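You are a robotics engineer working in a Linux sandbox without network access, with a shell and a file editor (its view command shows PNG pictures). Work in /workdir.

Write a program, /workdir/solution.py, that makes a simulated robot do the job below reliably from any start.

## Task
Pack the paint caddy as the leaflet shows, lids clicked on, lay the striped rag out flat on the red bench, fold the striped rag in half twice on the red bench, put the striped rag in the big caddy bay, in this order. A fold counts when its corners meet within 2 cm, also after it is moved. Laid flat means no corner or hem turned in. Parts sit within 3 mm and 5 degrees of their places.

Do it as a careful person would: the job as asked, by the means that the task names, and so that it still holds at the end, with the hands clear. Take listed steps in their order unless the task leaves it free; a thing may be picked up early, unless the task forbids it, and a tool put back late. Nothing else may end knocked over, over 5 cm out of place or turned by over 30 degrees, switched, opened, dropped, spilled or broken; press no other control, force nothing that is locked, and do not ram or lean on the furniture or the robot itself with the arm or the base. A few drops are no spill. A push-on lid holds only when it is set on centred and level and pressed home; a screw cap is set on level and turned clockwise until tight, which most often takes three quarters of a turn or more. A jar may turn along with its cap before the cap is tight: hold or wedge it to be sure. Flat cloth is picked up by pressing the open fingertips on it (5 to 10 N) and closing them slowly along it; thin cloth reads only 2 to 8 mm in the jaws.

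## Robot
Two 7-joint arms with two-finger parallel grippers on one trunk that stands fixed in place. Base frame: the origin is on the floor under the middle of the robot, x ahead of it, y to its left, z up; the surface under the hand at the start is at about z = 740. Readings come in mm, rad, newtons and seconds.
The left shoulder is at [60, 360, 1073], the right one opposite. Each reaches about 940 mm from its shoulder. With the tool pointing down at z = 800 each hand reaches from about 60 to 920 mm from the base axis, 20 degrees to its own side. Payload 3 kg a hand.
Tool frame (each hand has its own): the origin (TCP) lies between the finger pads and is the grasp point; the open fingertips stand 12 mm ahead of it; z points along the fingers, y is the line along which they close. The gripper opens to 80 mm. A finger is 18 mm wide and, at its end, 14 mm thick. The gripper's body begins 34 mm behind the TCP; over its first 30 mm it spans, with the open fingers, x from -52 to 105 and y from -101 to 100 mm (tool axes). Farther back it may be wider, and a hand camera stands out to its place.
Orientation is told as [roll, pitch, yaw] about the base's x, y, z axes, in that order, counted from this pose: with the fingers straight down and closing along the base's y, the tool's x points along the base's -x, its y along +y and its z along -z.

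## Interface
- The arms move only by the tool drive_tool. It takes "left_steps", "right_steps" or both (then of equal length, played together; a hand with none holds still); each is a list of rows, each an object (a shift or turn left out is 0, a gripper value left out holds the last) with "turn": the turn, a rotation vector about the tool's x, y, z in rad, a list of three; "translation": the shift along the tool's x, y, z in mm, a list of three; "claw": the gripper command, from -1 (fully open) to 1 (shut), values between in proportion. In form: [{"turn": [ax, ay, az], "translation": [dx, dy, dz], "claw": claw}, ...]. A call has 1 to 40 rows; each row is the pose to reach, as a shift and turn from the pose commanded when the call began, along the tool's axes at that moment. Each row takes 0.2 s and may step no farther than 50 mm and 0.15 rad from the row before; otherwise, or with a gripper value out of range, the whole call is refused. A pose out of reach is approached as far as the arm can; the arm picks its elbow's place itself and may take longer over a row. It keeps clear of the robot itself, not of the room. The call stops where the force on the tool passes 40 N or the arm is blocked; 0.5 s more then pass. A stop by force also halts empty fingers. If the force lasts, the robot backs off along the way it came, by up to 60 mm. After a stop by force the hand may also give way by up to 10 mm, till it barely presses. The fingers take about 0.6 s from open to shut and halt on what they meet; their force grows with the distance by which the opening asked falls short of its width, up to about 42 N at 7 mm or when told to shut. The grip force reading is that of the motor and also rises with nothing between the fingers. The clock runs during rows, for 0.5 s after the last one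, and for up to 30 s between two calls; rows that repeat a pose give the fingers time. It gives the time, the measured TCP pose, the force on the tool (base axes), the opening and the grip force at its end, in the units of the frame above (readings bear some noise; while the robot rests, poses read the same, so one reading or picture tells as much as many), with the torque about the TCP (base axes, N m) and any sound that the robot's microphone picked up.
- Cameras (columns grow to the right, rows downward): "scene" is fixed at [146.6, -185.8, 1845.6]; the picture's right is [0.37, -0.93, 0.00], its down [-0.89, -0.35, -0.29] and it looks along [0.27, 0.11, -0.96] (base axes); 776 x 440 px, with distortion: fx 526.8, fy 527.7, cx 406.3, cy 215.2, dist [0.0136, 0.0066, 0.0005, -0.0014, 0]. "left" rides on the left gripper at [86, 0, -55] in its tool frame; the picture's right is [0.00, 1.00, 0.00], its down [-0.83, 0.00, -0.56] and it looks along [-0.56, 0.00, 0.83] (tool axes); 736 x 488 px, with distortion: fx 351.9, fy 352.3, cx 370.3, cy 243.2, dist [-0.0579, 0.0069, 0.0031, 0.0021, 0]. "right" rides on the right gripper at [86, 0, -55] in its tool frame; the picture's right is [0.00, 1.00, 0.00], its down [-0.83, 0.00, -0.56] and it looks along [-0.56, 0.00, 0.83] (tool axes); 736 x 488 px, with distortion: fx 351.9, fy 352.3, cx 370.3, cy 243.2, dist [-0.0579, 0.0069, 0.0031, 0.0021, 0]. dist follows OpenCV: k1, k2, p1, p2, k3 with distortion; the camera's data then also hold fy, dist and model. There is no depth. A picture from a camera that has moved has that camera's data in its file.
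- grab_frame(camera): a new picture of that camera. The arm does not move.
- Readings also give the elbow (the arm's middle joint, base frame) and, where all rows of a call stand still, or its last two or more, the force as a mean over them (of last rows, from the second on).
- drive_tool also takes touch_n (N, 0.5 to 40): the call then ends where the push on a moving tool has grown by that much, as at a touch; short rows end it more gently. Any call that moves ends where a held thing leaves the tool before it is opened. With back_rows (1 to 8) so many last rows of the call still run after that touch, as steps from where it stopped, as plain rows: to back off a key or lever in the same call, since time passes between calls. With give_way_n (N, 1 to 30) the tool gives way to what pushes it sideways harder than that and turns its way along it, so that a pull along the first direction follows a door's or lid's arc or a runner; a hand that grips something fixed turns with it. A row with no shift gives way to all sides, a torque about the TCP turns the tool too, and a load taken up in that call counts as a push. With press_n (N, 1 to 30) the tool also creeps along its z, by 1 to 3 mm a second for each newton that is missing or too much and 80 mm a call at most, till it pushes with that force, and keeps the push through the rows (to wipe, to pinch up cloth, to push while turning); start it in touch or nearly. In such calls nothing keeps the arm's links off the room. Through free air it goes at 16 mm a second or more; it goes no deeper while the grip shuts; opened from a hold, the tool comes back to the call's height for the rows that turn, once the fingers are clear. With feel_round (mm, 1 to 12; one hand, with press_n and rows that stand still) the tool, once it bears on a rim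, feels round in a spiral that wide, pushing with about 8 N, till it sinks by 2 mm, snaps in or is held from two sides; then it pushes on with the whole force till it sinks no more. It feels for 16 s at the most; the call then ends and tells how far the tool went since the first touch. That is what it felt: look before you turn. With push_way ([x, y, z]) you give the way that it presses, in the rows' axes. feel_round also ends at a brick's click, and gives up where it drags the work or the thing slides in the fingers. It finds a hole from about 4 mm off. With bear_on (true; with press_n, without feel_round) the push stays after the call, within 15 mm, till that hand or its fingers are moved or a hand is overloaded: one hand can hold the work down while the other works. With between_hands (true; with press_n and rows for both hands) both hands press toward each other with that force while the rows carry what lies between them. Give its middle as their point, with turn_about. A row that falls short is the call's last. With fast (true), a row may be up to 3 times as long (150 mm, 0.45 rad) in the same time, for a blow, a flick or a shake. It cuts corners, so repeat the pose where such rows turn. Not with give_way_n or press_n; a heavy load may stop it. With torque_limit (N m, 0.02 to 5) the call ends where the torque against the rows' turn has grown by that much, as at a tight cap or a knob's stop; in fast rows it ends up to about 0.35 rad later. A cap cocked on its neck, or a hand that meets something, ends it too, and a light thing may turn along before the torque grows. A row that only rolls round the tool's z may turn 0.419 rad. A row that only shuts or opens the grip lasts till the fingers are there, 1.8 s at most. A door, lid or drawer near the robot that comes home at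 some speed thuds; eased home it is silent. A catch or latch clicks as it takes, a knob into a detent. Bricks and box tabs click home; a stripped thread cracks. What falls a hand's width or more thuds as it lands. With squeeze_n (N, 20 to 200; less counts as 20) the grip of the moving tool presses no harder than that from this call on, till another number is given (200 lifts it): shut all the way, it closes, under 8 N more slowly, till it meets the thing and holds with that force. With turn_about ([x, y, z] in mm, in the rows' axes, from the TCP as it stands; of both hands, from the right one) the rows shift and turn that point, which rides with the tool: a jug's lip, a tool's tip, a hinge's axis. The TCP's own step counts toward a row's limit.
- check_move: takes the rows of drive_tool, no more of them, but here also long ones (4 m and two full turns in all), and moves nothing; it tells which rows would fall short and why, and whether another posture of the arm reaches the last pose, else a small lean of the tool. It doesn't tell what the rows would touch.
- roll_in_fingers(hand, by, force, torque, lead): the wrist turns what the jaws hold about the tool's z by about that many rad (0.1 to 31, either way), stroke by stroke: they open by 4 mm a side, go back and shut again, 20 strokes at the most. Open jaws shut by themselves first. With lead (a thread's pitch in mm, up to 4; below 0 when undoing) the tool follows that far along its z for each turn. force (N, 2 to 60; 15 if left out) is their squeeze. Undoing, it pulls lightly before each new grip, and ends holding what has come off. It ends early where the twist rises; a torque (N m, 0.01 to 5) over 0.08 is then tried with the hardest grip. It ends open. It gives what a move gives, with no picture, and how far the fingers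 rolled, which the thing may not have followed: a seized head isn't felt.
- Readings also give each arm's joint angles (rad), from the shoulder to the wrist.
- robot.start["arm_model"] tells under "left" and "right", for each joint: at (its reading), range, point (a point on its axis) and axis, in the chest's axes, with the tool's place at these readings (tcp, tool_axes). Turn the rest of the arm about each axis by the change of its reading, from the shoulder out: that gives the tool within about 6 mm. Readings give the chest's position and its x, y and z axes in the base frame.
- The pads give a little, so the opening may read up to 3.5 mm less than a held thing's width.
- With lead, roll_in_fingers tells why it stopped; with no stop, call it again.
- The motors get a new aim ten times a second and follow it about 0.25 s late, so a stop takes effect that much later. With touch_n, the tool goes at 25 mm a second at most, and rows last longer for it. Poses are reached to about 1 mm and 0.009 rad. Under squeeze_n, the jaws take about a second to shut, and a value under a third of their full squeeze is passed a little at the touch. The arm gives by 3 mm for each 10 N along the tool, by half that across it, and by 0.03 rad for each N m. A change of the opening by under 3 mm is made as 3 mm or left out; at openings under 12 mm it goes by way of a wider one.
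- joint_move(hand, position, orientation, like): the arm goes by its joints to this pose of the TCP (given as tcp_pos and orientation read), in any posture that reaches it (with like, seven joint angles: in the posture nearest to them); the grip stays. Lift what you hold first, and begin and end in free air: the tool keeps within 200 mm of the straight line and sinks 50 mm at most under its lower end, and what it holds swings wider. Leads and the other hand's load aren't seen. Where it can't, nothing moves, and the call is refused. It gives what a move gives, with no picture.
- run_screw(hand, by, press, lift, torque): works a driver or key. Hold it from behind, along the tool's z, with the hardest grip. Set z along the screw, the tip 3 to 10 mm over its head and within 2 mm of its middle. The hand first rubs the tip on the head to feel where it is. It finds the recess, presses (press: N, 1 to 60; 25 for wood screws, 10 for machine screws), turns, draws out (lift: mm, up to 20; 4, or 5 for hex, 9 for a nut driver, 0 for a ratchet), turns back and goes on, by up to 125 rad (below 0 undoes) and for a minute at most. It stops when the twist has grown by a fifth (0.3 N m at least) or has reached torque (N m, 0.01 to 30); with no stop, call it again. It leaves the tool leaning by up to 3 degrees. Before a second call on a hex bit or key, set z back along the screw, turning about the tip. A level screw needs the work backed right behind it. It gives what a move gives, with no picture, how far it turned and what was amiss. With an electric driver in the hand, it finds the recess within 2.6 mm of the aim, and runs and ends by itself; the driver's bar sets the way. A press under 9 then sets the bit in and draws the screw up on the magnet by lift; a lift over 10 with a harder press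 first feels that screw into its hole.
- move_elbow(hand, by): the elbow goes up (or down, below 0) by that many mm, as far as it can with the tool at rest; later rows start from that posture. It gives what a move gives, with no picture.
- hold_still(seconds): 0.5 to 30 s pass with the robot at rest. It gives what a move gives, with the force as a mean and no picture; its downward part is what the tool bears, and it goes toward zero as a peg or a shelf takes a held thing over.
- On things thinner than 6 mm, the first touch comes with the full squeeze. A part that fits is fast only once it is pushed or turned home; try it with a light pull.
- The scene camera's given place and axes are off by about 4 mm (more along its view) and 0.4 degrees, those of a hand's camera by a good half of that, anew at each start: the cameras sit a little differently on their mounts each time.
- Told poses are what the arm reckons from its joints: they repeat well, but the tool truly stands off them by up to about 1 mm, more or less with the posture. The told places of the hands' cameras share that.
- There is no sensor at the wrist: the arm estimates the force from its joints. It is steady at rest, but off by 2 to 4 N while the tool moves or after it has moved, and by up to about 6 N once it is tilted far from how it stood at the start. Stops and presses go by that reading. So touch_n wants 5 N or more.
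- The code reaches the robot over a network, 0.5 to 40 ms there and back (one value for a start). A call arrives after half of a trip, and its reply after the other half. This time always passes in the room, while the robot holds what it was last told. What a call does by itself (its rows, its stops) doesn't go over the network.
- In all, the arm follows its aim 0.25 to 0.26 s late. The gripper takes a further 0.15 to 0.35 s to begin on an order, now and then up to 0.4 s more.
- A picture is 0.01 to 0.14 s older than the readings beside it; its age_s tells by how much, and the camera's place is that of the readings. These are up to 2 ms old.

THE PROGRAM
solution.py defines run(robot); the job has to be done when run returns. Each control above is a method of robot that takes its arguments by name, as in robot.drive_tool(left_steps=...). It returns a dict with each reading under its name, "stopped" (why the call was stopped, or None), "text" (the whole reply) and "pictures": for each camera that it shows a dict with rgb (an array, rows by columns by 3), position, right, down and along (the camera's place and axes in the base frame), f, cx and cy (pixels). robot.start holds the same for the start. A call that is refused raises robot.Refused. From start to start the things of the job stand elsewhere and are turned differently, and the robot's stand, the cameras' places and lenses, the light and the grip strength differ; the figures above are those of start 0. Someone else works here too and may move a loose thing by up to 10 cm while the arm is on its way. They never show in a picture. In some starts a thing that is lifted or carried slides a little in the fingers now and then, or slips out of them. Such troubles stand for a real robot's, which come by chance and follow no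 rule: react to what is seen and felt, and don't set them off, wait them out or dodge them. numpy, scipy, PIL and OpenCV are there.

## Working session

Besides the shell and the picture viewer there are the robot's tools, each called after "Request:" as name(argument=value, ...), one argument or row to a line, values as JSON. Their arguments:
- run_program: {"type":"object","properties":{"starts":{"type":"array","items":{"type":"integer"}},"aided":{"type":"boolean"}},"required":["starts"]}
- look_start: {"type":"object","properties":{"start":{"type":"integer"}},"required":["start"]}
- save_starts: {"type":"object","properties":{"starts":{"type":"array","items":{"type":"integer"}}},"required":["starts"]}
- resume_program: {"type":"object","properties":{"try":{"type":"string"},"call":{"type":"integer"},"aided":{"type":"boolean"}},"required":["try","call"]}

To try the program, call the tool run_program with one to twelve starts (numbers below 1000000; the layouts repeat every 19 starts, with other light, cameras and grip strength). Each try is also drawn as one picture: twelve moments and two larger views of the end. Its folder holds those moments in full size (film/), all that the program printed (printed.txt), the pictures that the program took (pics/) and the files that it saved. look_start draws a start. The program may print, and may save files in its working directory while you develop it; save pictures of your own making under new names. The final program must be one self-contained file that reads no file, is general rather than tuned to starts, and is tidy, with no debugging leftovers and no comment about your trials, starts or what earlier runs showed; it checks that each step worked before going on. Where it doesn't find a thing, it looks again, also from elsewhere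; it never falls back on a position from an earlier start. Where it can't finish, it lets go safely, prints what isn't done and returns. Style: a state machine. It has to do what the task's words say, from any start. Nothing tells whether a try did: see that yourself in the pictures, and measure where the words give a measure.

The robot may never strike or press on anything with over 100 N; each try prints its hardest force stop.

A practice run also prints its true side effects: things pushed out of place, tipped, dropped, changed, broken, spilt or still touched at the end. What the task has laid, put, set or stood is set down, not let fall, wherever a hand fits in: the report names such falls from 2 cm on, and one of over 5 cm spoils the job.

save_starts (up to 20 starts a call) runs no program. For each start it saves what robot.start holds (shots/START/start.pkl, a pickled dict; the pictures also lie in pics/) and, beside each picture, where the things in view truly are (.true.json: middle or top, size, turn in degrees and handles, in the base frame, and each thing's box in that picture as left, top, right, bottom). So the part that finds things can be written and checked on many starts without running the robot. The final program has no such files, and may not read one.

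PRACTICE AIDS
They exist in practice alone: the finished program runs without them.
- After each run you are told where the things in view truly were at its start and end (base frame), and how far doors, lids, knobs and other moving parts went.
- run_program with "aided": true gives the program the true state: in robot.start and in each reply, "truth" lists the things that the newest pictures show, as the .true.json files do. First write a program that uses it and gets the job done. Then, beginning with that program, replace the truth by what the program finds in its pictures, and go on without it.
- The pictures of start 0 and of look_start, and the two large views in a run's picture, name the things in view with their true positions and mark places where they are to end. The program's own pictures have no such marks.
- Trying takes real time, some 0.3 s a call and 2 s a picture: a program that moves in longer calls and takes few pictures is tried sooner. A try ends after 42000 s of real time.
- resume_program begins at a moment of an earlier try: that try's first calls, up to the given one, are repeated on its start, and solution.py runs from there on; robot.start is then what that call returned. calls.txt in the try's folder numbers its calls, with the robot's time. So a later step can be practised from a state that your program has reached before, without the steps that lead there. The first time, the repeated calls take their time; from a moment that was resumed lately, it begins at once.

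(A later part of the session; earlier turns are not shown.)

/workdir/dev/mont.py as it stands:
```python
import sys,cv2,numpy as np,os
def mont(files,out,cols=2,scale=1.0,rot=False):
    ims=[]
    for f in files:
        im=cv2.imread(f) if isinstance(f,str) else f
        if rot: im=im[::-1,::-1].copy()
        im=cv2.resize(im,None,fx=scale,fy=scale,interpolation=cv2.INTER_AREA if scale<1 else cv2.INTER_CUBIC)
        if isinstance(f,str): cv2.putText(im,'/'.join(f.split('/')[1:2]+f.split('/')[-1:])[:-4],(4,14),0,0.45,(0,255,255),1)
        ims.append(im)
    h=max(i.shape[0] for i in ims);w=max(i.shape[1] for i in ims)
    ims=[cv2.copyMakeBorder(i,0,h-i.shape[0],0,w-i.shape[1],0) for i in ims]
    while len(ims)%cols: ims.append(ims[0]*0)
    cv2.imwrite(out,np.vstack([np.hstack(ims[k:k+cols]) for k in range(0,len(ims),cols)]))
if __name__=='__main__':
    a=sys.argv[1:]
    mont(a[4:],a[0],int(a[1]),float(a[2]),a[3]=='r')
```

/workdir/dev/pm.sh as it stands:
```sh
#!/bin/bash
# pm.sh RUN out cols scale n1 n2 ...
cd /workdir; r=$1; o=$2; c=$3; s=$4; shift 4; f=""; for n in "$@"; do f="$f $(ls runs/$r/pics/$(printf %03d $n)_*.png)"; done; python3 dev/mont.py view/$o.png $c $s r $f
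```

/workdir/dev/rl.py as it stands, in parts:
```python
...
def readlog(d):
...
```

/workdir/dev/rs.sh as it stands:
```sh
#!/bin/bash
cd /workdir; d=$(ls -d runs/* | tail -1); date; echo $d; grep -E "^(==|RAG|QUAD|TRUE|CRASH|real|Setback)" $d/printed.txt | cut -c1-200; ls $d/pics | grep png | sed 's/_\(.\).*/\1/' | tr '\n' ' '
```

Request:
resume_program(
  try="028_start43",
  call=323,
  aided=true,
)

```text
start 43: the program ran to its end; ended at 647 s after 109 calls; force stops 0; side effects: none; picture: runs/030_start43/film.png
truly, at the start (base frame, mm): green sample pot middle [407.0, 326.0, 771.0], turned -139.0 degrees; blue sample pot middle [515.0, 496.0, 771.0], turned -39.0 degrees; yellow sample pot middle [701.0, 390.0, 771.0], turned -10.0 degrees; orange sample pot middle [664.0, 276.0, 771.0], turned -111.0 degrees; sash brush middle [525.0, -55.0, 748.0], turned 75.0 degrees; green pot lid middle [538.0, 240.0, 747.0], turned -62.0 degrees; blue pot lid middle [489.0, 83.0, 747.0], turned 46.0 degrees; yellow pot lid middle [531.0, 371.0, 747.0], turned -18.0 degrees; orange pot lid middle [428.0, 213.0, 747.0], turned -63.0 degrees; striped rag middle [681.0, 96.0, 756.0], its own corners [[561.0, 106.0, 741.0], [643.0, 159.0, 742.0], [836.0, 137.0, 741.0], [728.0, 19.0, 777.0]], 23% lying open; red bench top [720.0, -25.0, 740.0], turned -90.0 degrees; big caddy bay top [565.0, -231.0, 746.0], turned -90.0 degrees; paint caddy middle [565.0, -300.0, 758.0], turned -90.0 degrees; leaflet middle [921.0, -229.0, 873.0], turned -97.0 degrees
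truly, at the end (base frame, mm): green sample pot middle [464.0, -373.0, 777.0], turned -142.0 degrees; blue sample pot middle [532.0, -373.0, 777.0], turned -37.0 degrees; yellow sample pot middle [600.0, -374.0, 777.0], turned -11.0 degrees; orange sample pot middle [668.0, -374.0, 777.0], turned -158.0 degrees; sash brush middle [565.0, -438.0, 768.0], turned -90.0 degrees; green pot lid middle [464.0, -373.0, 806.0], turned -75.0 degrees; blue pot lid middle [532.0, -373.0, 806.0], turned 48.0 degrees; yellow pot lid middle [600.0, -374.0, 806.0], turned -18.0 degrees; orange pot lid middle [668.0, -374.0, 806.0], turned -62.0 degrees; striped rag middle [560.0, -214.0, 752.0], its own corners [[657.0, -151.0, 782.0], [664.0, -140.0, 755.0], [651.0, -139.0, 753.0], [639.0, -160.0, 751.0]], 26% lying open; red bench top [720.0, -25.0, 740.0], turned -90.0 degrees; big caddy bay top [565.0, -230.0, 746.0], turned -90.0 degrees; paint caddy middle [565.0, -299.0, 758.0], turned -90.0 degrees; leaflet middle [921.0, -229.0, 873.0], turned -97.0 degrees
```

```bash
cd /workdir; dev/rs.sh
```

```text
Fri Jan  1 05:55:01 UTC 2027
runs/030_start43
== READ_RAG 5 # 2
QUAD 0 True [[434.0, 435.0], [295.0, 290.0]] [4.0, 4.0, 3.0, 4.0] 1.005
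TRUE 0 [[695, -44, 746], [414, -9, 762], [450, 414, 741], [730, 385, 756]] xy 519 3d 519 0.97 762.0
== FOLD_ONCE 9 # 4
RAG lifted 108 [[13, 119, 169], [0, -114, 183], [-327, -138, 1], [-321, 142, 16]] 0.76 183.0 w [2.4, 1.8] # 14
RAG taut 2 [[13, 119, 169], [0, -115, 182], [-326, -138, 1], [-321, 142, 16]] 0.75 182.0 w [2.4, 1.8] # 18
RAG refound [12.0, 9.0, -1.2]
RAG mid [[154, 112, 126], [148, -123, 137], [1, -143, 1], [3, 137, 16]] 0.52 137.0 w [2.4, 1.8] # 24
RAG over [[32, 121, 47], [16, -116, 49], [0, -143, 1], [3, 140, 16]] 0.48 49.0 w [2.4, 1.8] # 27
RAG hands [[20.0, 109.0, 40.0], [22.0, -110.0, 38.0]]
RAG gone [[-6, 132, 4], [-9, -139, 1], [1, -143, 1], [3, 140, 16]] 0.49 19.0 w [40.5, 39.9] # 30
RAG stroked [[-7, 125, 1], [-10, -139, 1], [0, -143, 1], [2, 141, 16]] 0.5 17.0 w [0.0, 0.0] # 35
== READ_RAG 502 # 38
QUAD 1 True [[303.0, 289.0], [221.0, 219.0]] [2.0, 5.0, 8.0, 3.0] 1.001
TRUE 1 [[711, 208, 741], [449, 244, 741], [444, 234, 741], [725, 197, 756]] xy 283 3d 284 0.5 757.0
== FOLD_TWICE 530 # 44
RAG lifted 69 [[6, 97, 120], [-218, 107, 1], [-225, 94, 1], [4, 94, 113]] 0.41 128.0 w [3.0, 10.2] # 54
RAG taut 1 [[6, 98, 120], [-218, 107, 1], [-225, 94, 1], [3, 95, 114]] 0.4 128.0 w [3.0, 10.2] # 58
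RAG refound [3.0, 2.0, 1.2]
RAG mid [[94, 94, 87], [6, 109, 1], [-2, 96, 1], [92, 90, 81]] 0.28 96.0 w [3.0, 10.2] # 64
RAG over [[20, 99, 47], [0, 110, 1], [-8, 97, 1], [21, 96, 40]] 0.25 54.0 w [3.0, 10.2] # 67
RAG hands [[16.0, 72.0, 38.0], [16.0, -70.0, 40.0]]
RAG gone [[-26, 103, 12], [-1, 110, 1], [-8, 97, 1], [10, 104, 7]] 0.26 39.0 w [40.2, 40.2] # 70
RAG stroked [[-27, 102, 11], [-2, 109, 1], [-9, 96, 1], [9, 103, 7]] 0.27 26.0 w [0.0, 0.0] # 75
== READ_RAG 922 # 78
QUAD 2 True [[162.0, 163.0], [222.0, 220.0]] [14.0, 8.0, 7.0, 2.0] 1.08
TRUE 2 [[432, 241, 751], [458, 244, 741], [449, 232, 741], [468, 237, 747]] xy 36 3d 36 0.27 766.0
== STOW_RAG 935 # 80
== TURN_RAG 935 # 80
== READ_RAG 989 # 85
QUAD 2 True [[160.0, 164.0], [222.0, 221.0]] [14.0, 9.0, 8.0, 2.0] 1.081
TRUE 2 [[638, 212, 752], [652, 191, 741], [637, 194, 741], [651, 179, 747]] xy 35 3d 36 0.27 767.0
== STOW_RAG 996 # 87
== TURN_RAG 996 # 87
== READ_RAG 1028 # 92
QUAD 2 True [[160.0, 162.0], [225.0, 220.0]] [13.0, 9.0, 7.0, 2.0] 1.079
TRUE 2 [[666, 175, 752], [674, 152, 741], [661, 158, 741], [670, 140, 747]] xy 35 3d 36 0.26 767.0
== STOW_RAG 1036 # 94
== CHECK_BAY 1238 # 107
QUAD 2 True [[153.0, 164.0], [217.0, 224.0]] [6.0, 8.0, 13.0, 3.0] 1.052
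TRUE 2 [[657, -151, 782], [664, -140, 755], [651, -139, 753], [639, -160, 751]] xy 32 3d 37 0.26 782.0
== DONE 1244 # 109
real 1244
372l 380l 381r 383l 387l 388r 390l 391r 392l 393r 395l 396r 399l 400r 404l 405r 410l 412l 414l 422l 423r 425l 429l 430r 432l 433r 434l 435r 437l 438r 441l 442r 446l 447r 452l 459l 466l 469r 475r 477r 482r 
```

```bash
cd /workdir; dev/pm.sh 030_start43 a 3 0.8 380 383 390 395 396 399 404 405 414; dev/pm.sh 030_start43 b 3 0.8 422 423 429 430 437 438 441 442 452
```

```text
(no output)
```

View /workdir/view/a.png

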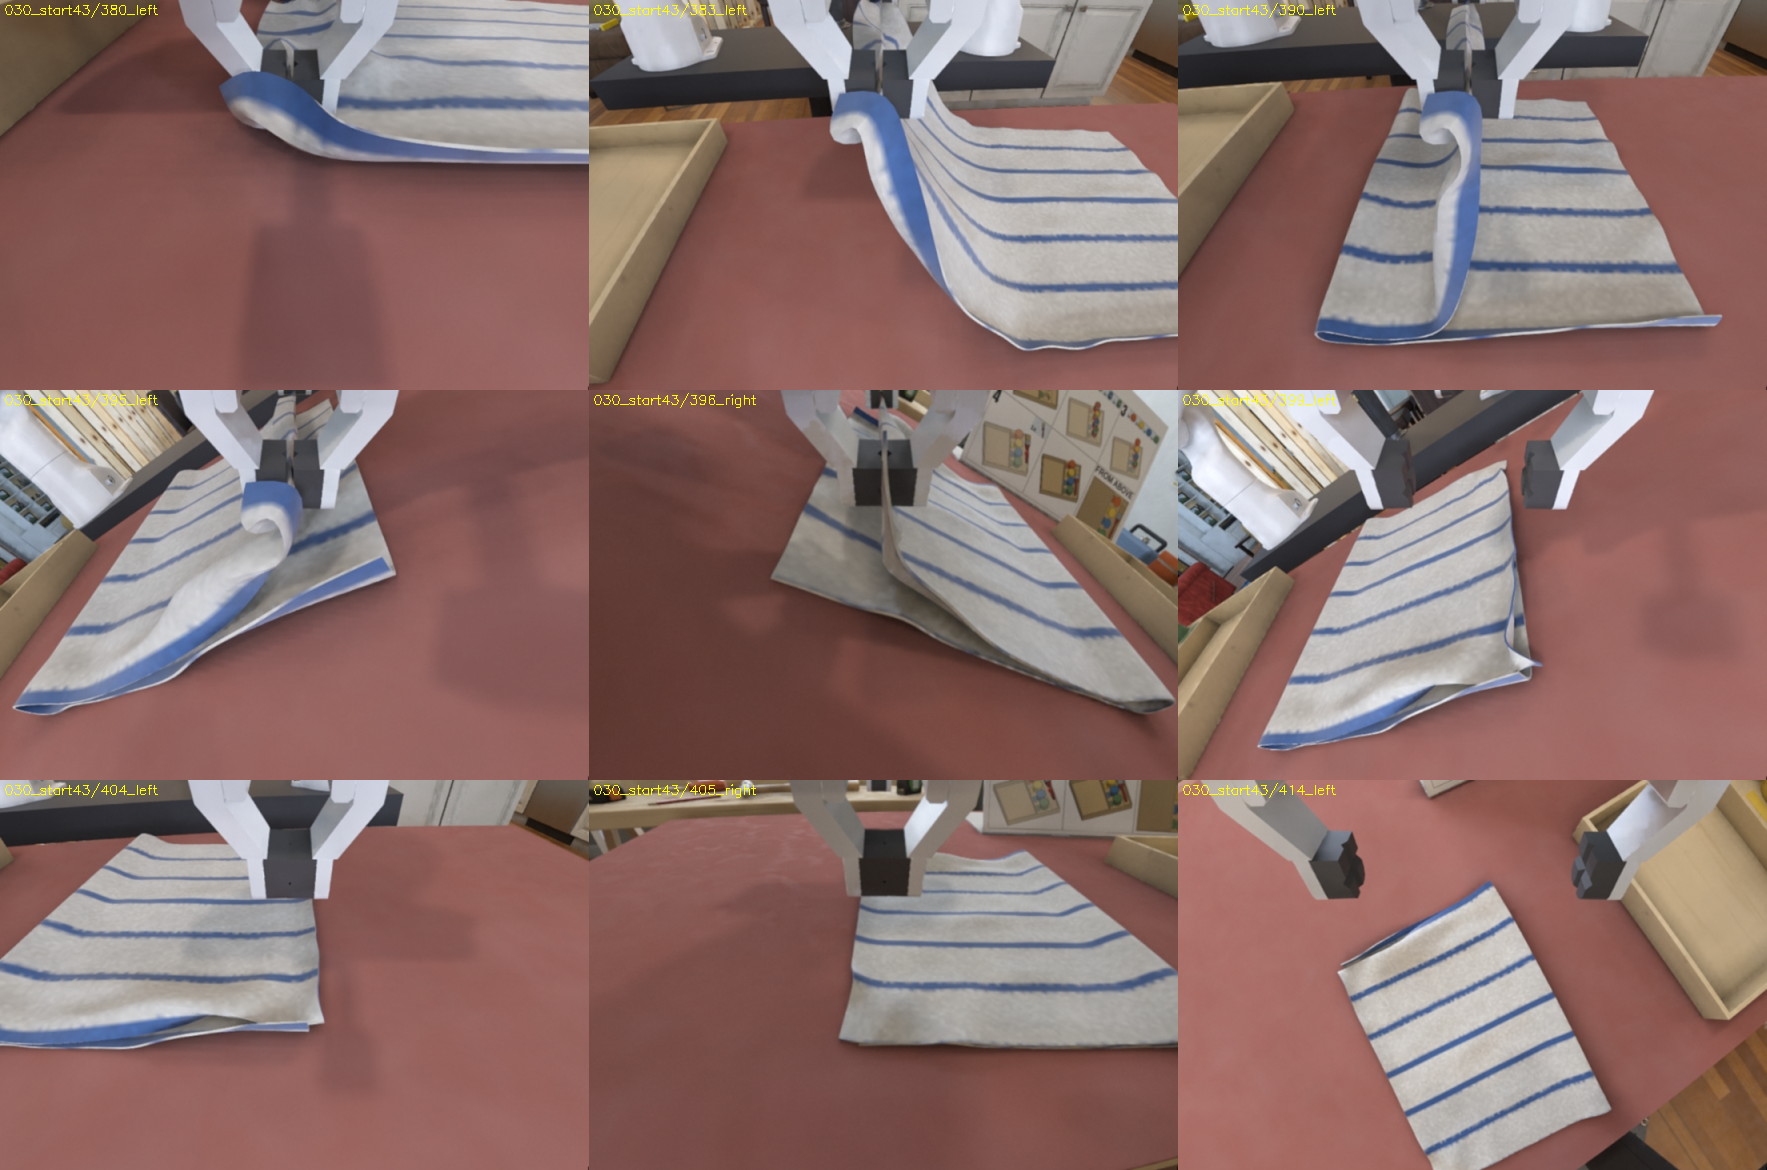

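View /workdir/view/b.png

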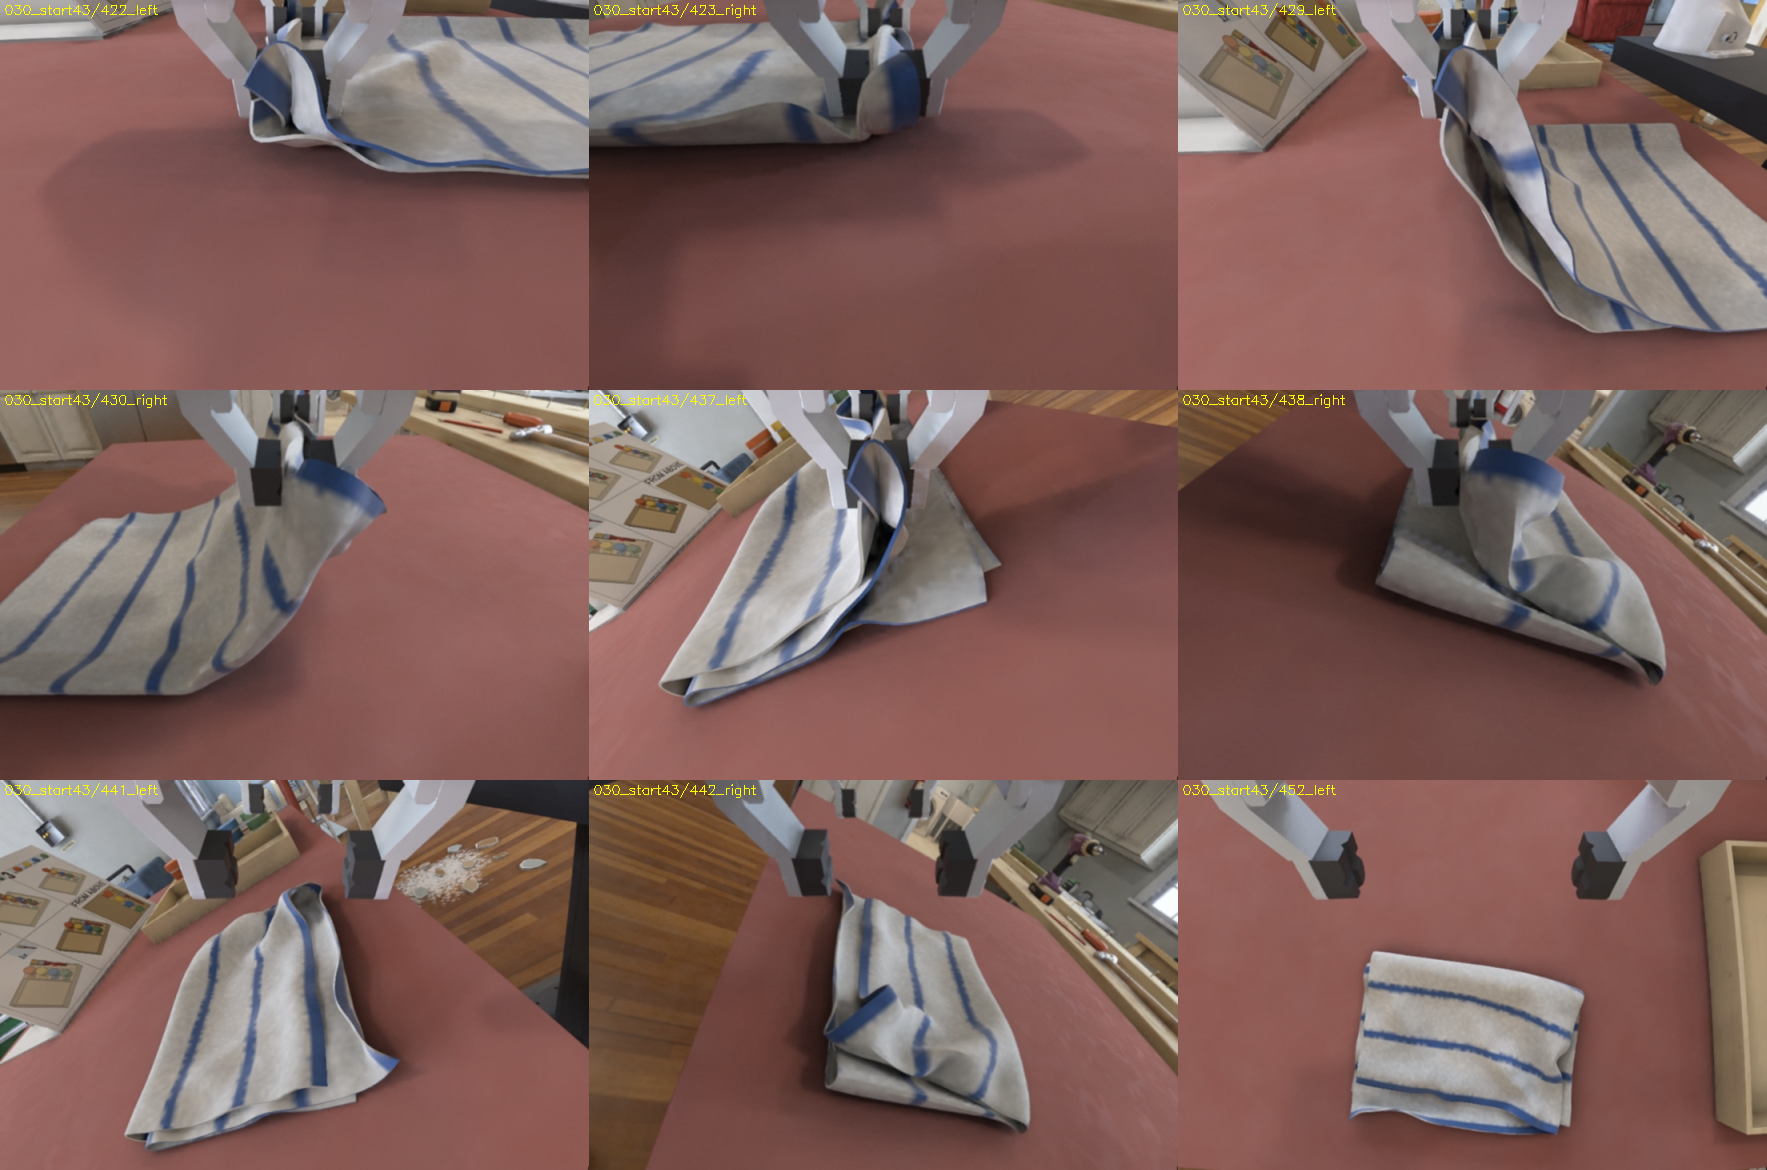

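```bash
cd /workdir; cat dev/mont.py; python3 - <<'E'
import cv2,numpy as np,glob
ims=[]
for r,ns in (('029',[379,380,382,383,417,418,420,421,426,427,429,430,434,435]),('030',[422,425,423,430])):
    for n in ns:
        f=glob.glob(f'runs/{r}_start43/pics/{n}_*.png')[0]
        im=cv2.imread(f)[::-1,::-1][20:260,250:490]
        im=cv2.resize(im,None,fx=1.3,fy=1.3,interpolation=cv2.INTER_CUBIC)
        cv2.putText(im,f'{r} {f[-13:-4]}',(3,14),0,0.5,(0,255,255),1); ims.append(im)
cv2.imwrite('view/a.png',np.vstack([np.hstack(ims[i:i+6]) for i in range(0,18,6)]))
E
grep -n "#4[3-9] \|#5[0-2] " runs/029_start43/printed.txt | cut -c1-330
```

```text
import sys,cv2,numpy as np,os
def mont(files,out,cols=2,scale=1.0,rot=False):
    ims=[]
    for f in files:
        im=cv2.imread(f) if isinstance(f,str) else f
        if rot: im=im[::-1,::-1].copy()
        im=cv2.resize(im,None,fx=scale,fy=scale,interpolation=cv2.INTER_AREA if scale<1 else cv2.INTER_CUBIC)
        if isinstance(f,str): cv2.putText(im,'/'.join(f.split('/')[1:2]+f.split('/')[-1:])[:-4],(4,14),0,0.45,(0,255,255),1)
        ims.append(im)
    h=max(i.shape[0] for i in ims);w=max(i.shape[1] for i in ims)
    ims=[cv2.copyMakeBorder(i,0,h-i.shape[0],0,w-i.shape[1],0) for i in ims]
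    while len(ims)%cols: ims.append(ims[0]*0)
    cv2.imwrite(out,np.vstack([np.hstack(ims[k:k+cols]) for k in range(0,len(ims),cols)]))
if __name__=='__main__':
    a=sys.argv[1:]
    mont(a[4:],a[0],int(a[1]),float(a[2]),a[3]=='r')
59:  #43 t=548.6 r=3.0 L3 [749.4, 208.7, 1029.4] o[-0.007, -0.253, -1.665] F[3.4, -0.5, 1.2] w39.9 R3 [731.6, 28.0, 1029.1] o[-0.007, -0.25, 1.48] F[-0.9, -0.6, -0.8] w39.9  
60:  #44 t=551.3 r=7.4 L7 [732.4, 210.4, 782.6] o[0.0, -0.271, -1.668] F[0.9, -0.8, 1.6] w39.9 R7 [717.1, 30.1, 783.7] o[-0.007, -0.265, 1.478] F[-1.1, -1.1, -0.6] w39.9  
61:  #45 t=552.7 r=8.2 L2 [732.2, 209.7, 760.2] o[-0.002, -0.271, -1.668] F[2.9, -2.9, 0.8] w39.9 R2 [716.4, 31.0, 761.0] o[-0.007, -0.265, 1.478] F[-1.2, -0.9, -1.4] w39.9 {'touch_n': 10} 
62:  #46 t=553.8 r=12.3 L3 [732.8, 208.4, 756.0] o[-0.002, -0.269, -1.667] F[0.5, -0.2, 7.9] w40.2 R3 [718.1, 32.9, 756.3] o[-0.004, -0.265, 1.479] F[-2.7, -3.1, 9.6] w40.2 {'press_n': 8.0} 
63:  #47 t=561.8 r=114.2 L11 [733.3, 207.1, 756.1] o[0.007, -0.272, -1.662] F[2.2, -1.2, 8.6] w3.3 R11 [717.6, 33.9, 756.2] o[-0.005, -0.274, 1.478] F[-1.7, 0.6, 8.1] w5.1 {'press_n': 8.0} 
64:  #48 pic left
65:  #49 pic right
66:  #50 t=563.7 r=33.1 L7 [688.2, 202.7, 853.9] o[-0.003, -0.269, -1.667] F[0.8, -0.8, 0.0] w3.0 R7 [671.4, 28.3, 853.9] o[0.0, -0.274, 1.47] F[-0.8, -0.6, -0.8] w2.7  
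67:  #51 pic left
69:  #52 pic right
```

View /workdir/view/a.png

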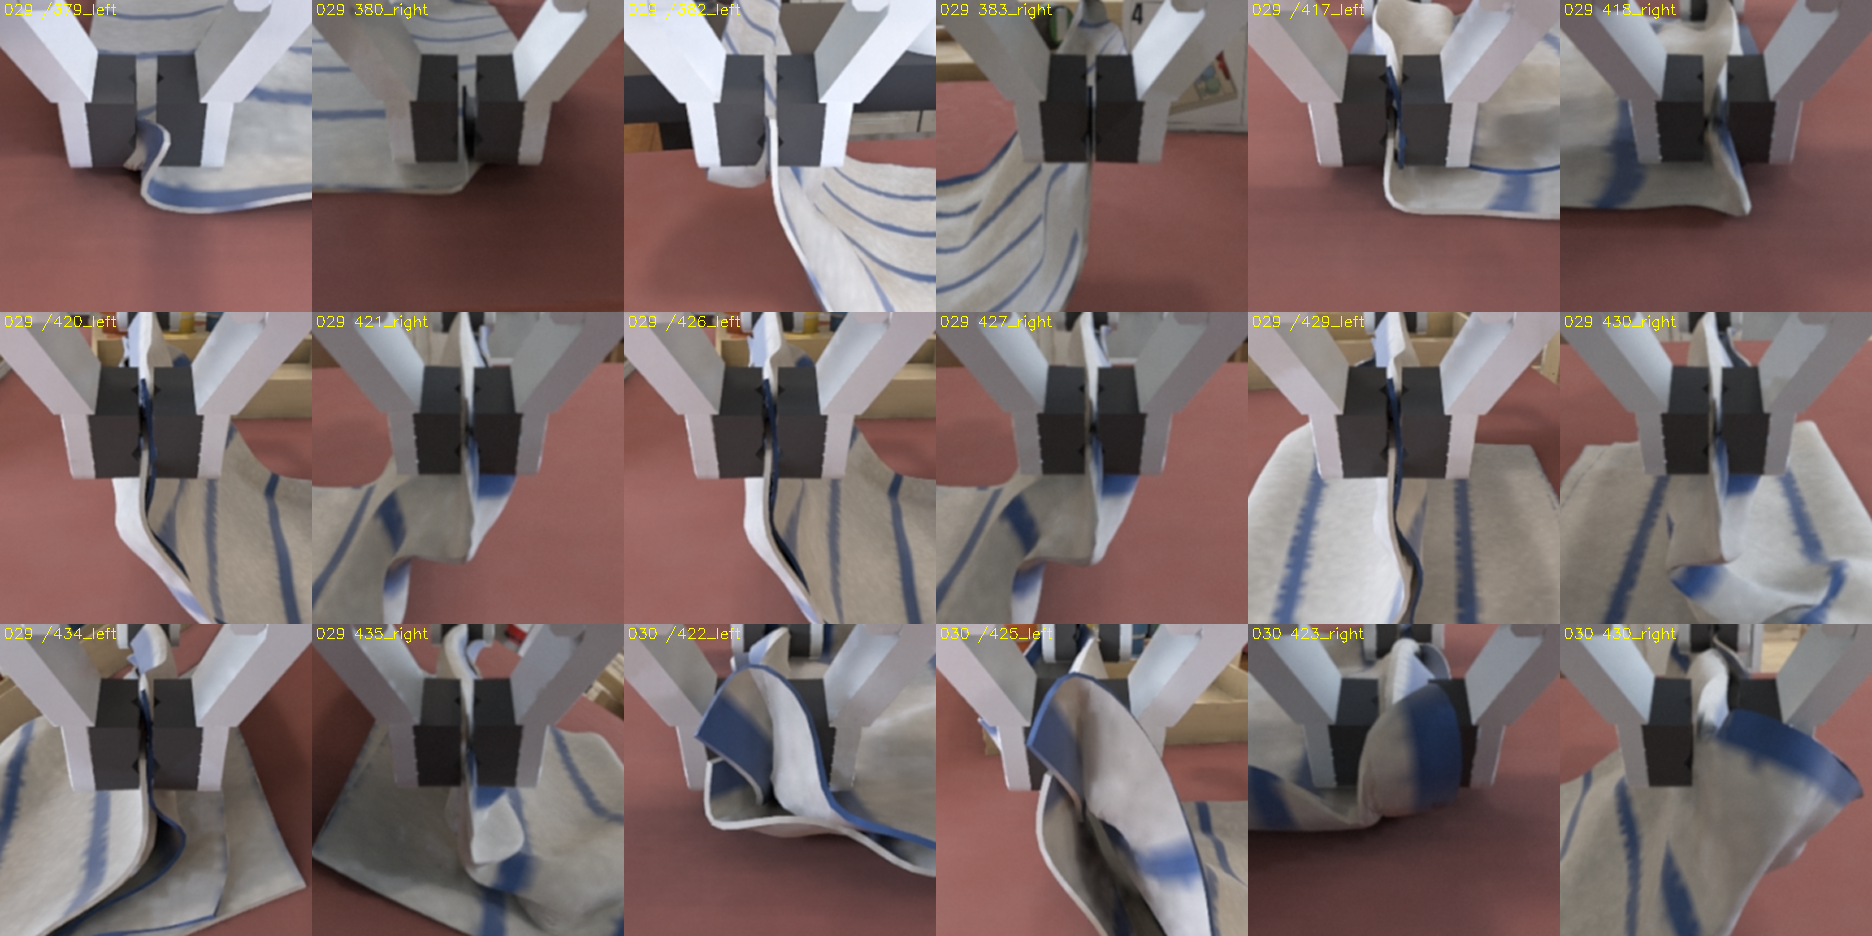

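```bash
cd /workdir
sed -n 50,100p runs/026_start53/printed.txt | cut -c1-360
```

```text
  #42 t=58.8 r=6.1 R2 [500.8, 226.3, 784.7] o[-0.002, 0.003, -0.005] F[-0.5, -0.1, 0.6] w79.5 {'touch_n': 9} 
  #43 pic right
  #44 t=60.2 r=3.9 R2 [500.7, 226.4, 784.8] o[-0.002, 0.003, -0.005] F[-0.4, 0.0, 0.7] w52.0  
== SEAT_POT ('pot', 'orange') 167
  #45 t=64.0 r=13.9 R16 [715.8, -275.2, 834.8] o[-0.003, 0.002, -0.004] F[1.4, 0.5, -1.2] w52.0  
  #46 pic right
  #47 t=64.9 r=4.1 R1 [716.2, -274.4, 827.9] o[-0.003, 0.003, -0.004] F[0.8, -0.1, -1.6] w52.0  
  #48 t=67.4 r=10.3 R3 [716.6, -275.2, 790.9] o[-0.002, 0.002, -0.004] F[0.7, -0.1, -1.0] w52.0 {'touch_n': 8} ["stopped in row 3 (right hand): the force on the tool changed by as much as was asked; the commanded pose now lies on the row's line, as far along as the tool got"]
  #49 t=68.3 r=2.7 R1 [716.6, -275.2, 790.8] o[-0.002, 0.002, -0.004] F[0.5, 0.0, -1.0] w72.0  
  #50 t=69.4 r=2.5 R3 [716.6, -274.7, 850.1] o[-0.002, 0.002, -0.005] F[0.5, -0.1, -1.6] w72.0  
  #51 pic right
== CHOOSE ('pot', 'orange') 206
== PICK ('pot', 'green') 206
  #52 t=72.6 r=8.1 L9 [596.4, 512.3, 828.5] o[-0.002, 0.005, -0.004] F[0.0, -0.1, -0.1] w80.0 R9 [561.2, -398.4, 1069.2] o[0.45, 0.354, 0.002] F[1.2, -1.2, 0.0] w72.0  
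  #53 pic left
  #54 t=73.4 r=1.8 L1 [595.7, 510.0, 816.8] o[-0.002, 0.005, -0.004] F[-0.2, 0.4, 0.4] w80.0  
  #55 t=75.2 r=4.8 L2 [595.2, 509.8, 785.6] o[-0.002, 0.005, -0.004] F[0.4, -0.2, 0.2] w80.0 {'touch_n': 9} 
  #56 pic left
  #57 t=76.8 r=6.2 L2 [595.3, 509.9, 785.4] o[-0.002, 0.005, -0.004] F[0.3, -0.1, 0.0] w51.0  
== SET_DOWN ('pot', 'green') 231
  #58 pic right
  #59 t=79.3 r=12.4 L9 [491.7, 227.0, 807.1] o[-0.007, 0.007, -0.003] F[-0.8, -0.2, 0.8] w50.6  
  #60 pic left
  #61 t=80.9 r=7.4 L3 [505.4, 227.2, 796.4] o[-0.002, 0.186, -0.002] F[-1.6, -0.5, 1.5] w50.8  ['stops so far: 1, the hardest at 45 N', 'stopped in row 3 (left hand): the force on the tool passed its limit at 45 N (the readings are from after the stop); the commanded pose is now the measured one']
Setback in SET_DOWN: the move was stopped (stopped in row 3 (left hand): the force on the tool passed its limit at 45 N (the readings are from after the stop); the commanded pose is now the measured one)
== RECOVER ('pot', 'green') 254
  #62 t=81.8 r=6.2 L2 [506.0, 227.2, 821.9] o[-0.002, 0.185, -0.002] F[-0.7, 0.0, -1.6] w50.8  ['stops so far: 1, the hardest at 45 N']
== SET_DOWN ('pot', 'green') 260
  #63 pic right
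  #64 t=84.7 r=13.8 L11 [631.9, 100.8, 795.3] o[-0.002, 0.211, -1.199] F[-1.0, 0.6, 14.4] w50.8  ['stops so far: 1, the hardest at 45 N']
  #65 pic left
  #66 t=85.7 r=5.3 L2 [633.0, 99.3, 783.4] o[0.005, 0.24, -1.204] F[-1.8, -0.5, 31.4] w50.9  ['stops so far: 1, the hardest at 45 N']
  #67 t=86.8 r=5.9 L14 [633.8, 98.5, 781.8] o[-0.002, 0.244, -1.204] F[-1.2, -0.4, 1.3] w50.8 {'touch_n': 6} ['stops so far: 2, the hardest at 45 N', 'stopped in row 3 (left hand): the force on the tool passed its limit at 43 N (the readings are from after the stop); the commanded pose is now the measured one']
Setback in SET_DOWN: the green pot did not come to rest on the bench
== RECOVER ('pot', 'green') 289
  #68 t=87.7 r=5.7 L2 [633.6, 99.6, 806.0] o[-0.002, 0.243, -1.203] F[-0.6, -0.1, -2.2] w50.8  ['stops so far: 2, the hardest at 45 N']
== SET_DOWN ('pot', 'green') 295
  #69 pic right
  #70 t=89.2 r=7.1 L4 [693.9, 83.0, 781.7] o[0.0, 0.244, -1.203] F[-0.8, -0.5, 1.7] w50.8  ['stops so far: 2, the hardest at 45 N']
  #71 pic left
  #72 t=90.5 r=7.0 L13 [693.9, 82.7, 781.6] o[-0.002, 0.244, -1.203] F[-0.7, -0.4, 1.0] w50.8 {'touch_n': 6} ['stops so far: 2, the hardest at 45 N', "stopped in row 3 (left hand): the force on the tool changed by as much as was asked; the commanded pose now lies on the row's line, as far along as the tool got"]
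Setback in SET_DOWN: the green pot did not come to rest on the bench
== RECOVER ('pot', 'green') 313
  #73 t=91.4 r=3.4 L2 [693.2, 82.6, 805.8] o[-0.002, 0.243, -1.203] F[-0.9, 0.9, -2.6] w50.8  ['stops so far: 2, the hardest at 45 N']
== SET_DOWN ('pot', 'green') 316
  #74 pic right
  #75 t=95.3 r=16.3 L16 [724.8, 44.8, 783.3] o[-0.014, 0.271, 0.596] F[0.0, 0.1, -1.9] w50.8  ['stops so far: 2, the hardest at 45 N']
  #76 pic left
  #77 t=97.1 r=7.5 L4 [729.6, 43.1, 769.3] o[-0.014, 0.513, 0.599] F[-0.8, 0.5, 2.7] w50.8  ['stops so far: 3, the hardest at 51 N', 'stopped in row 4 (left hand): the force on the tool passed its limit at 51 N (the readings are from after the stop); the commanded pose is now the measured one']
Setback in SET_DOWN: the move was stopped (stopped in row 4 (left hand): the force on the tool passed its limit at 51 N (the readings are from after the stop); the commanded pose is now the measured one)
== RECOVER ('pot', 'green') 344
```

```bash
cd /workdir; sed -n 270,325p runs/026_start54/printed.txt | cut -c1-360
```

```text
  #220 t=283.7 r=2.7 R1 [606.4, -474.4, 818.6] o[-0.002, 0.228, -0.003] F[-1.0, -2.5, 1.2] w76.7  
  #221 t=284.8 r=2.3 R3 [606.4, -474.4, 858.3] o[-0.002, 0.228, -0.003] F[0.9, -3.1, 1.0] w76.7  
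== CHOOSE ('lid', 'yellow') 933
== PICK ('brush', None) 933
  #222 t=286.9 r=4.1 R8 [593.6, -188.0, 830.5] o[0.001, 0.0, 0.108] F[2.2, -1.1, -0.2] w43.6  
  #223 pic right
  #224 t=288.1 r=2.6 R3 [596.0, -187.8, 773.4] o[0.003, 0.002, 0.099] F[1.7, -1.1, 1.0] w43.6  
  #225 t=289.3 r=3.0 R1 [595.7, -187.8, 758.7] o[0.0, 0.002, 0.098] F[0.5, -0.5, 3.5] w43.6 {'touch_n': 9} 
  #226 pic right
  #227 t=290.7 r=3.6 R2 [595.5, -188.0, 757.2] o[0.0, 0.002, 0.098] F[1.9, -1.4, 0.3] w17.3  
== LAY_BRUSH ('brush', None) 950
  #228 t=293.1 r=6.5 R12 [553.8, -468.7, 841.3] o[0.005, 0.007, 0.021] F[0.4, -0.8, 0.4] w5.4  ['stopped in row 10 (right hand): the held thing left the tool; the commanded pose is now the measured one']
Setback in LAY_BRUSH: the move was stopped (stopped in row 10 (right hand): the held thing left the tool; the commanded pose is now the measured one)
== RECOVER ('brush', None) 956
  #229 t=294.2 r=1.9 R3 [554.0, -469.0, 909.8] o[0.002, 0.007, 0.019] F[-0.8, -0.2, -1.2] w5.4  
== SURVEY ('brush', None) 958
  #230 t=297.2 r=4.7 L12 [679.4, 445.9, 1131.2] o[0.002, 0.548, -0.305] F[-1.0, -0.8, -1.0] w79.9 R12 [458.7, -80.4, 1150.0] o[0.0, 0.6, 0.298] F[-1.2, -3.6, -1.3] w79.6  
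  #231 pic left
  #232 pic right
  #233 t=299.7 r=4.5 L9 [587.0, 147.4, 1190.6] o[0.005, 0.745, -0.005] F[0.3, -0.4, 1.4] w79.9 R9 [599.2, -380.5, 1189.3] o[0.003, 0.799, 0.005] F[-2.0, -5.0, -0.5] w79.6  
  #234 pic left
  #235 pic right
== CHOOSE ('brush', None) 974
== SEARCH ('brush', None) 974
  #236 t=302.7 r=4.7 L6 [568.0, 358.0, 1180.6] o[-0.002, 0.403, -0.003] F[0.2, 0.7, -0.9] w79.9 R6 [509.0, -220.2, 1179.6] o[0.0, 0.396, 0.002] F[-0.5, -3.3, 0.5] w79.6  
  #237 pic left
  #238 pic right
  #239 t=306.0 r=5.8 L11 [400.4, 679.3, 1002.1] o[0.002, -0.004, 0.49] F[1.2, 0.1, 0.3] w79.9 R11 [628.0, -488.5, 939.4] o[0.499, 0.749, -0.071] F[-0.6, -5.0, -1.1] w79.6  
  #240 pic right
  #241 t=308.5 r=4.3 R9 [640.4, -311.0, 939.2] o[-0.504, 0.745, -0.072] F[-1.1, -3.0, 1.0] w79.6  
  #242 pic right
  #243 t=310.7 r=4.1 R8 [512.3, -391.5, 956.0] o[-0.004, 0.048, -0.068] F[0.2, -2.9, 0.4] w79.6  
  #244 pic right
== PICK ('brush', None) 1001
  #245 t=312.7 r=4.0 R5 [560.2, -401.2, 839.1] o[0.004, -0.059, 0.05] F[0.7, -0.9, -0.6] w43.6  
  #246 pic right
  #247 t=313.9 r=3.5 R3 [560.9, -401.7, 788.4] o[-0.007, -0.061, 0.049] F[-4.0, 0.1, 16.7] w43.6  
  #248 t=314.9 r=4.5 R2 [561.0, -402.0, 788.4] o[-0.01, -0.058, 0.05] F[-1.6, 0.1, 5.8] w43.6 {'touch_n': 9} ["stopped in row 1 (right hand): the force on the tool changed by as much as was asked; the commanded pose now lies on the row's line, as far along as the tool got"]
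Setback in PICK: the fingers met something on their way to the brush
== RECOVER ('brush', None) 1014
  #249 t=318.2 r=13.7 L0 [399.6, 680.1, 999.9] o[0.002, 0.004, 0.496] F[2.1, -0.2, 0.2] w79.9 {'hand': 'left', 'position': [400.0, 680.0, 1000.0], 'like': [-0.7551044034786732, -0.1, 0.0, 2.2, 0.0, 1.0, -0.25510440347867325], 'orientation': [0.0, 0.0, 0.5]} 
  #250 t=319.8 r=3.4 R5 [559.8, -402.9, 909.6] o[-0.002, -0.06, 0.051] F[0.9, -1.8, 0.2] w43.6  
== SURVEY ('brush', None) 1031
  #251 t=323.3 r=8.9 L11 [680.5, 451.1, 1131.3] o[0.005, 0.544, -0.293] F[-1.4, 1.3, -1.1] w79.9 R11 [457.0, -84.0, 1152.7] o[0.012, 0.593, 0.309] F[-0.9, -3.5, -0.2] w79.6  
  #252 pic left
  #253 pic right
  #254 t=325.9 r=5.1 L9 [591.1, 150.5, 1191.1] o[0.0, 0.742, 0.002] F[-0.4, 1.2, -0.1] w79.9 R9 [600.4, -379.8, 1190.0] o[-0.004, 0.798, -0.004] F[-1.3, -5.1, -0.8] w79.6  
  #255 pic left
  #256 pic right
== CHOOSE ('brush', None) 1052
== SEARCH ('brush', None) 1052
  #257 t=329.4 r=8.1 L6 [572.1, 360.1, 1180.9] o[-0.002, 0.398, 0.0] F[-0.3, -0.9, -0.7] w79.9 R6 [510.8, -219.3, 1180.0] o[0.001, 0.403, -0.002] F[1.7, -3.8, -0.5] w79.6  
  #258 pic left
  #259 pic right
  #260 t=332.8 r=7.7 L11 [400.7, 679.7, 999.9] o[-0.005, -0.005, 0.501] F[0.1, -1.8, 2.9] w79.9 R11 [628.1, -488.3, 939.4] o[0.504, 0.75, -0.065] F[-1.7, -5.2, 0.4] w79.6  
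  #261 pic right
```

```bash
cd /workdir; ls runs/026_start53/pics | grep png | sed -n 18,34p | tr '\n' ' '; ls runs/026_start54/pics | grep png | grep -E "^2[2-7]" | tr '\n' ' '; grep -n "hardest" runs/026_start53/printed.txt | tail -1 | cut -c1-400; grep -n "passed its limit" runs/026_start54/printed.txt | cut -c1-300 | head; cat dev/rl.py; python3 - <<'E'
import sys; sys.path.insert(0,'dev')
from rl import *
L=readlog('runs/026_start53')
for l in L:
    if l['n'] in (56,60,65,71,76):
        print(l['n'],l['left_tcp_pos'],[ {k:v for k,v in t.items() if k not in('box',)} for t in l['truth'] if t['name']=='green sample pot'], l['png'])
L=readlog('runs/026_start54')
for l in L:
    if l['n'] in (226,240,246):
        print(l['n'],l['right_tcp_pos'],[ {k:v for k,v in t.items() if k not in('box',)} for t in l['truth'] if t['name'] in('sash brush','paint caddy')], l['png'])
E
```

```text
041_left.png 047_right.png 051_right.png 055_right.png 061_right.png 063_left.png 067_left.png 069_right.png 071_left.png 075_right.png 077_left.png 082_right.png 084_left.png 087_right.png 090_left.png 093_right.png 097_right.png 222_right.png 227_left.png 228_right.png 231_left.png 232_right.png 234_left.png 235_right.png 237_right.png 239_right.png 241_right.png 244_right.png 247_right.png 250_right.png 257_right.png 260_right.png 265_left.png 266_right.png 268_left.png 269_right.png 272_left.png 273_right.png 275_right.png 277_right.png 279_right.png 226:  #143 t=297.8 r=2.7 L3 [495.7, 235.5, 910.1] o[0.002, 0.485, 3.11] F[-0.6, 0.7, -0.4] w70.3  ['stops so far: 23, the hardest at 150 N']
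333:  #268 t=341.4 r=3.5 R3 [560.7, -400.6, 788.4] o[-0.004, 0.003, 0.045] F[0.7, -1.1, 0.9] w43.6  ['stops so far: 1, the hardest at 116 N', 'stopped in row 3 (right hand): the force on the tool passed its limit at 116 N (the readings are from after the stop); the commanded pose is now the measured
334:Setback in PICK: the move was stopped (stopped in row 3 (right hand): the force on the tool passed its limit at 116 N (the readings are from after the stop); the commanded pose is now the measured one)
358:  #287 t=366.0 r=3.8 R3 [561.1, -402.0, 788.5] o[0.002, -0.007, 0.038] F[0.1, 0.2, 1.2] w43.6  ['stops so far: 2, the hardest at 143 N', 'stopped in row 3 (right hand): the force on the tool passed its limit at 143 N (the readings are from after the stop); the commanded pose is now the measured 
359:Setback in PICK: the move was stopped (stopped in row 3 (right hand): the force on the tool passed its limit at 143 N (the readings are from after the stop); the commanded pose is now the measured one)
383:  #306 t=389.7 r=3.6 R3 [565.2, -402.4, 788.7] o[0.003, -0.014, 0.039] F[1.5, -1.0, 1.4] w43.6  ['stops so far: 3, the hardest at 175 N', 'stopped in row 3 (right hand): the force on the tool passed its limit at 175 N (the readings are from after the stop); the commanded pose is now the measured
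384:Setback in PICK: the move was stopped (stopped in row 3 (right hand): the force on the tool passed its limit at 175 N (the readings are from after the stop); the commanded pose is now the measured one)
409:  #326 t=416.5 r=4.4 R3 [559.0, -402.1, 788.3] o[0.002, 0.0, 0.044] F[-0.5, -1.9, 7.0] w43.6  ['stops so far: 4, the hardest at 175 N', 'stopped in row 3 (right hand): the force on the tool passed its limit at 48 N (the readings are from after the stop); the commanded pose is now the measured on
410:Setback in PICK: the move was stopped (stopped in row 3 (right hand): the force on the tool passed its limit at 48 N (the readings are from after the stop); the commanded pose is now the measured one)
434:  #345 t=439.9 r=4.9 R3 [562.3, -401.1, 788.9] o[-0.002, -0.003, 0.042] F[0.3, -1.9, -0.2] w43.6  ['stops so far: 5, the hardest at 175 N', 'stopped in row 3 (right hand): the force on the tool passed its limit at 84 N (the readings are from after the stop); the commanded pose is now the measure
435:Setback in PICK: the move was stopped (stopped in row 3 (right hand): the force on the tool passed its limit at 84 N (the readings are from after the stop); the commanded pose is now the measured one)
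import pickle,glob,os,sys,json,cv2,numpy as np
def readlog(d):
    L=[]
    with open(d+'/log.pkl','rb') as f:
        while True:
            try: L.append(pickle.load(f))
            except EOFError: break
    prev={}; known={}
    for l in L[::-1]: known.update({t['name']:t for t in l.get('truth') or []})
    for l in L:
        l['fresh']=[t['name'] for t in l.get('truth') or []]
        known.update({t['name']:t for t in l.get('truth') or []}); l['truth']=list(known.values())
    for l in L:
        if 'left_tcp_pos' in l: prev={k:v for k,v in l.items() if k.startswith(('left_','right_','time'))}
        else: l.update(prev)
    pics=sorted([p for p in glob.glob(d+'/pics/*.png') if not os.path.basename(p).startswith('000')],key=lambda p:int(os.path.basename(p).split('_')[0]))
    G=[l for l in L if l['call']=='grab_frame']
    for l,p in zip(G,pics[len(pics)-len(G):] if len(pics)>=len(G) else pics): l['png']=p
    return L
def getpic(l):
    c=l['kw']['camera']; d=dict(l['cams'][c]); d['rgb']=np.ascontiguousarray(cv2.imread(l['png'])[:,:,::-1]); return d
def tagged(d):
    tags=[l[4:].strip() for l in open(d+'/printed.txt') if l.startswith('PIC')]
    return list(zip(tags,[l for l in readlog(d) if l['call']=='grab_frame']))
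def tr(l,n):
    return next((t for t in l.get('truth') or [] if t['name']==n),None)
def states(d):
    """pictures with the state they were taken in"""
    import re
    st={}; cur=''
    for line in open(d+'/printed.txt'):
        if line.startswith('=='): cur=line[3:].strip()
        m=re.match(r'\s+#(\d+) ',line)
        if m: st[int(m.group(1))]=cur
    return [(st.get(l['n'],''),l) for l in readlog(d) if l['call']=='grab_frame']
56 [595.2, 509.8, 785.6] [{'name': 'green sample pot', 'centre': [600.0, 513.0, 771.0], 'size': [52.0, 52.0, 62.0], 'yaw': 169.0, 'tilt': 0, 'foot_top_z': [740.0, 802.0]}] runs/026_start53/pics/067_left.png
60 [491.7, 227.0, 807.1] [{'name': 'green sample pot', 'centre': [486.0, 227.0, 771.0], 'size': [52.0, 52.0, 62.0], 'yaw': 167.0, 'tilt': 0, 'foot_top_z': [740.0, 802.0]}] runs/026_start53/pics/071_left.png
65 [631.9, 100.8, 795.3] [{'name': 'green sample pot', 'centre': [629.0, 110.0, 771.0], 'size': [52.0, 52.0, 62.0], 'yaw': 100.0, 'tilt': 0, 'foot_top_z': [740.0, 802.0]}] runs/026_start53/pics/077_left.png
71 [693.9, 83.0, 781.7] [{'name': 'green sample pot', 'centre': [690.0, 93.0, 771.0], 'size': [52.0, 52.0, 62.0], 'yaw': 100.0, 'tilt': 0, 'foot_top_z': [740.0, 802.0]}] runs/026_start53/pics/084_left.png
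76 [724.8, 44.8, 783.3] [{'name': 'green sample pot', 'centre': [716.0, 38.0, 773.0], 'size': [52.0, 52.0, 62.0], 'yaw': -157.0, 'tilt': 2, 'foot_top_z': [741.0, 805.0]}] runs/026_start53/pics/090_left.png
226 [595.7, -187.8, 758.7] [{'name': 'sash brush', 'centre': [615.0, -186.0, 748.0], 'size': [38.0, 208.0, 16.0], 'yaw': -84.0, 'tilt': 0, 'foot_top_z': [739.0, 757.0]}, {'name': 'paint caddy', 'centre': [565.0, -400.0, 758.0], 'size': [334.0, 284.0, 36.0], 'yaw': -90.0, 'tilt': 0, 'foot_top_z': [740.0, 776.0]}] runs/026_start54/pics/260_right.png
240 [628.0, -488.5, 939.4] [{'name': 'sash brush', 'centre': [582.0, -400.0, 754.0], 'size': [38.0, 208.0, 16.0], 'yaw': -87.0, 'tilt': 0, 'foot_top_z': [745.0, 763.0]}, {'name': 'paint caddy', 'centre': [565.0, -400.0, 758.0], 'size': [334.0, 284.0, 36.0], 'yaw': -90.0, 'tilt': 0, 'foot_top_z': [740.0, 776.0]}] runs/026_start54/pics/275_right.png
246 [560.2, -401.2, 839.1] [{'name': 'sash brush', 'centre': [582.0, -400.0, 754.0], 'size': [38.0, 208.0, 16.0], 'yaw': -87.0, 'tilt': 0, 'foot_top_z': [745.0, 763.0]}, {'name': 'paint caddy', 'centre': [565.0, -400.0, 758.0], 'size': [334.0, 284.0, 36.0], 'yaw': -90.0, 'tilt': 0, 'foot_top_z': [740.0, 776.0]}] runs/026_start54/pics/281_right.png
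```

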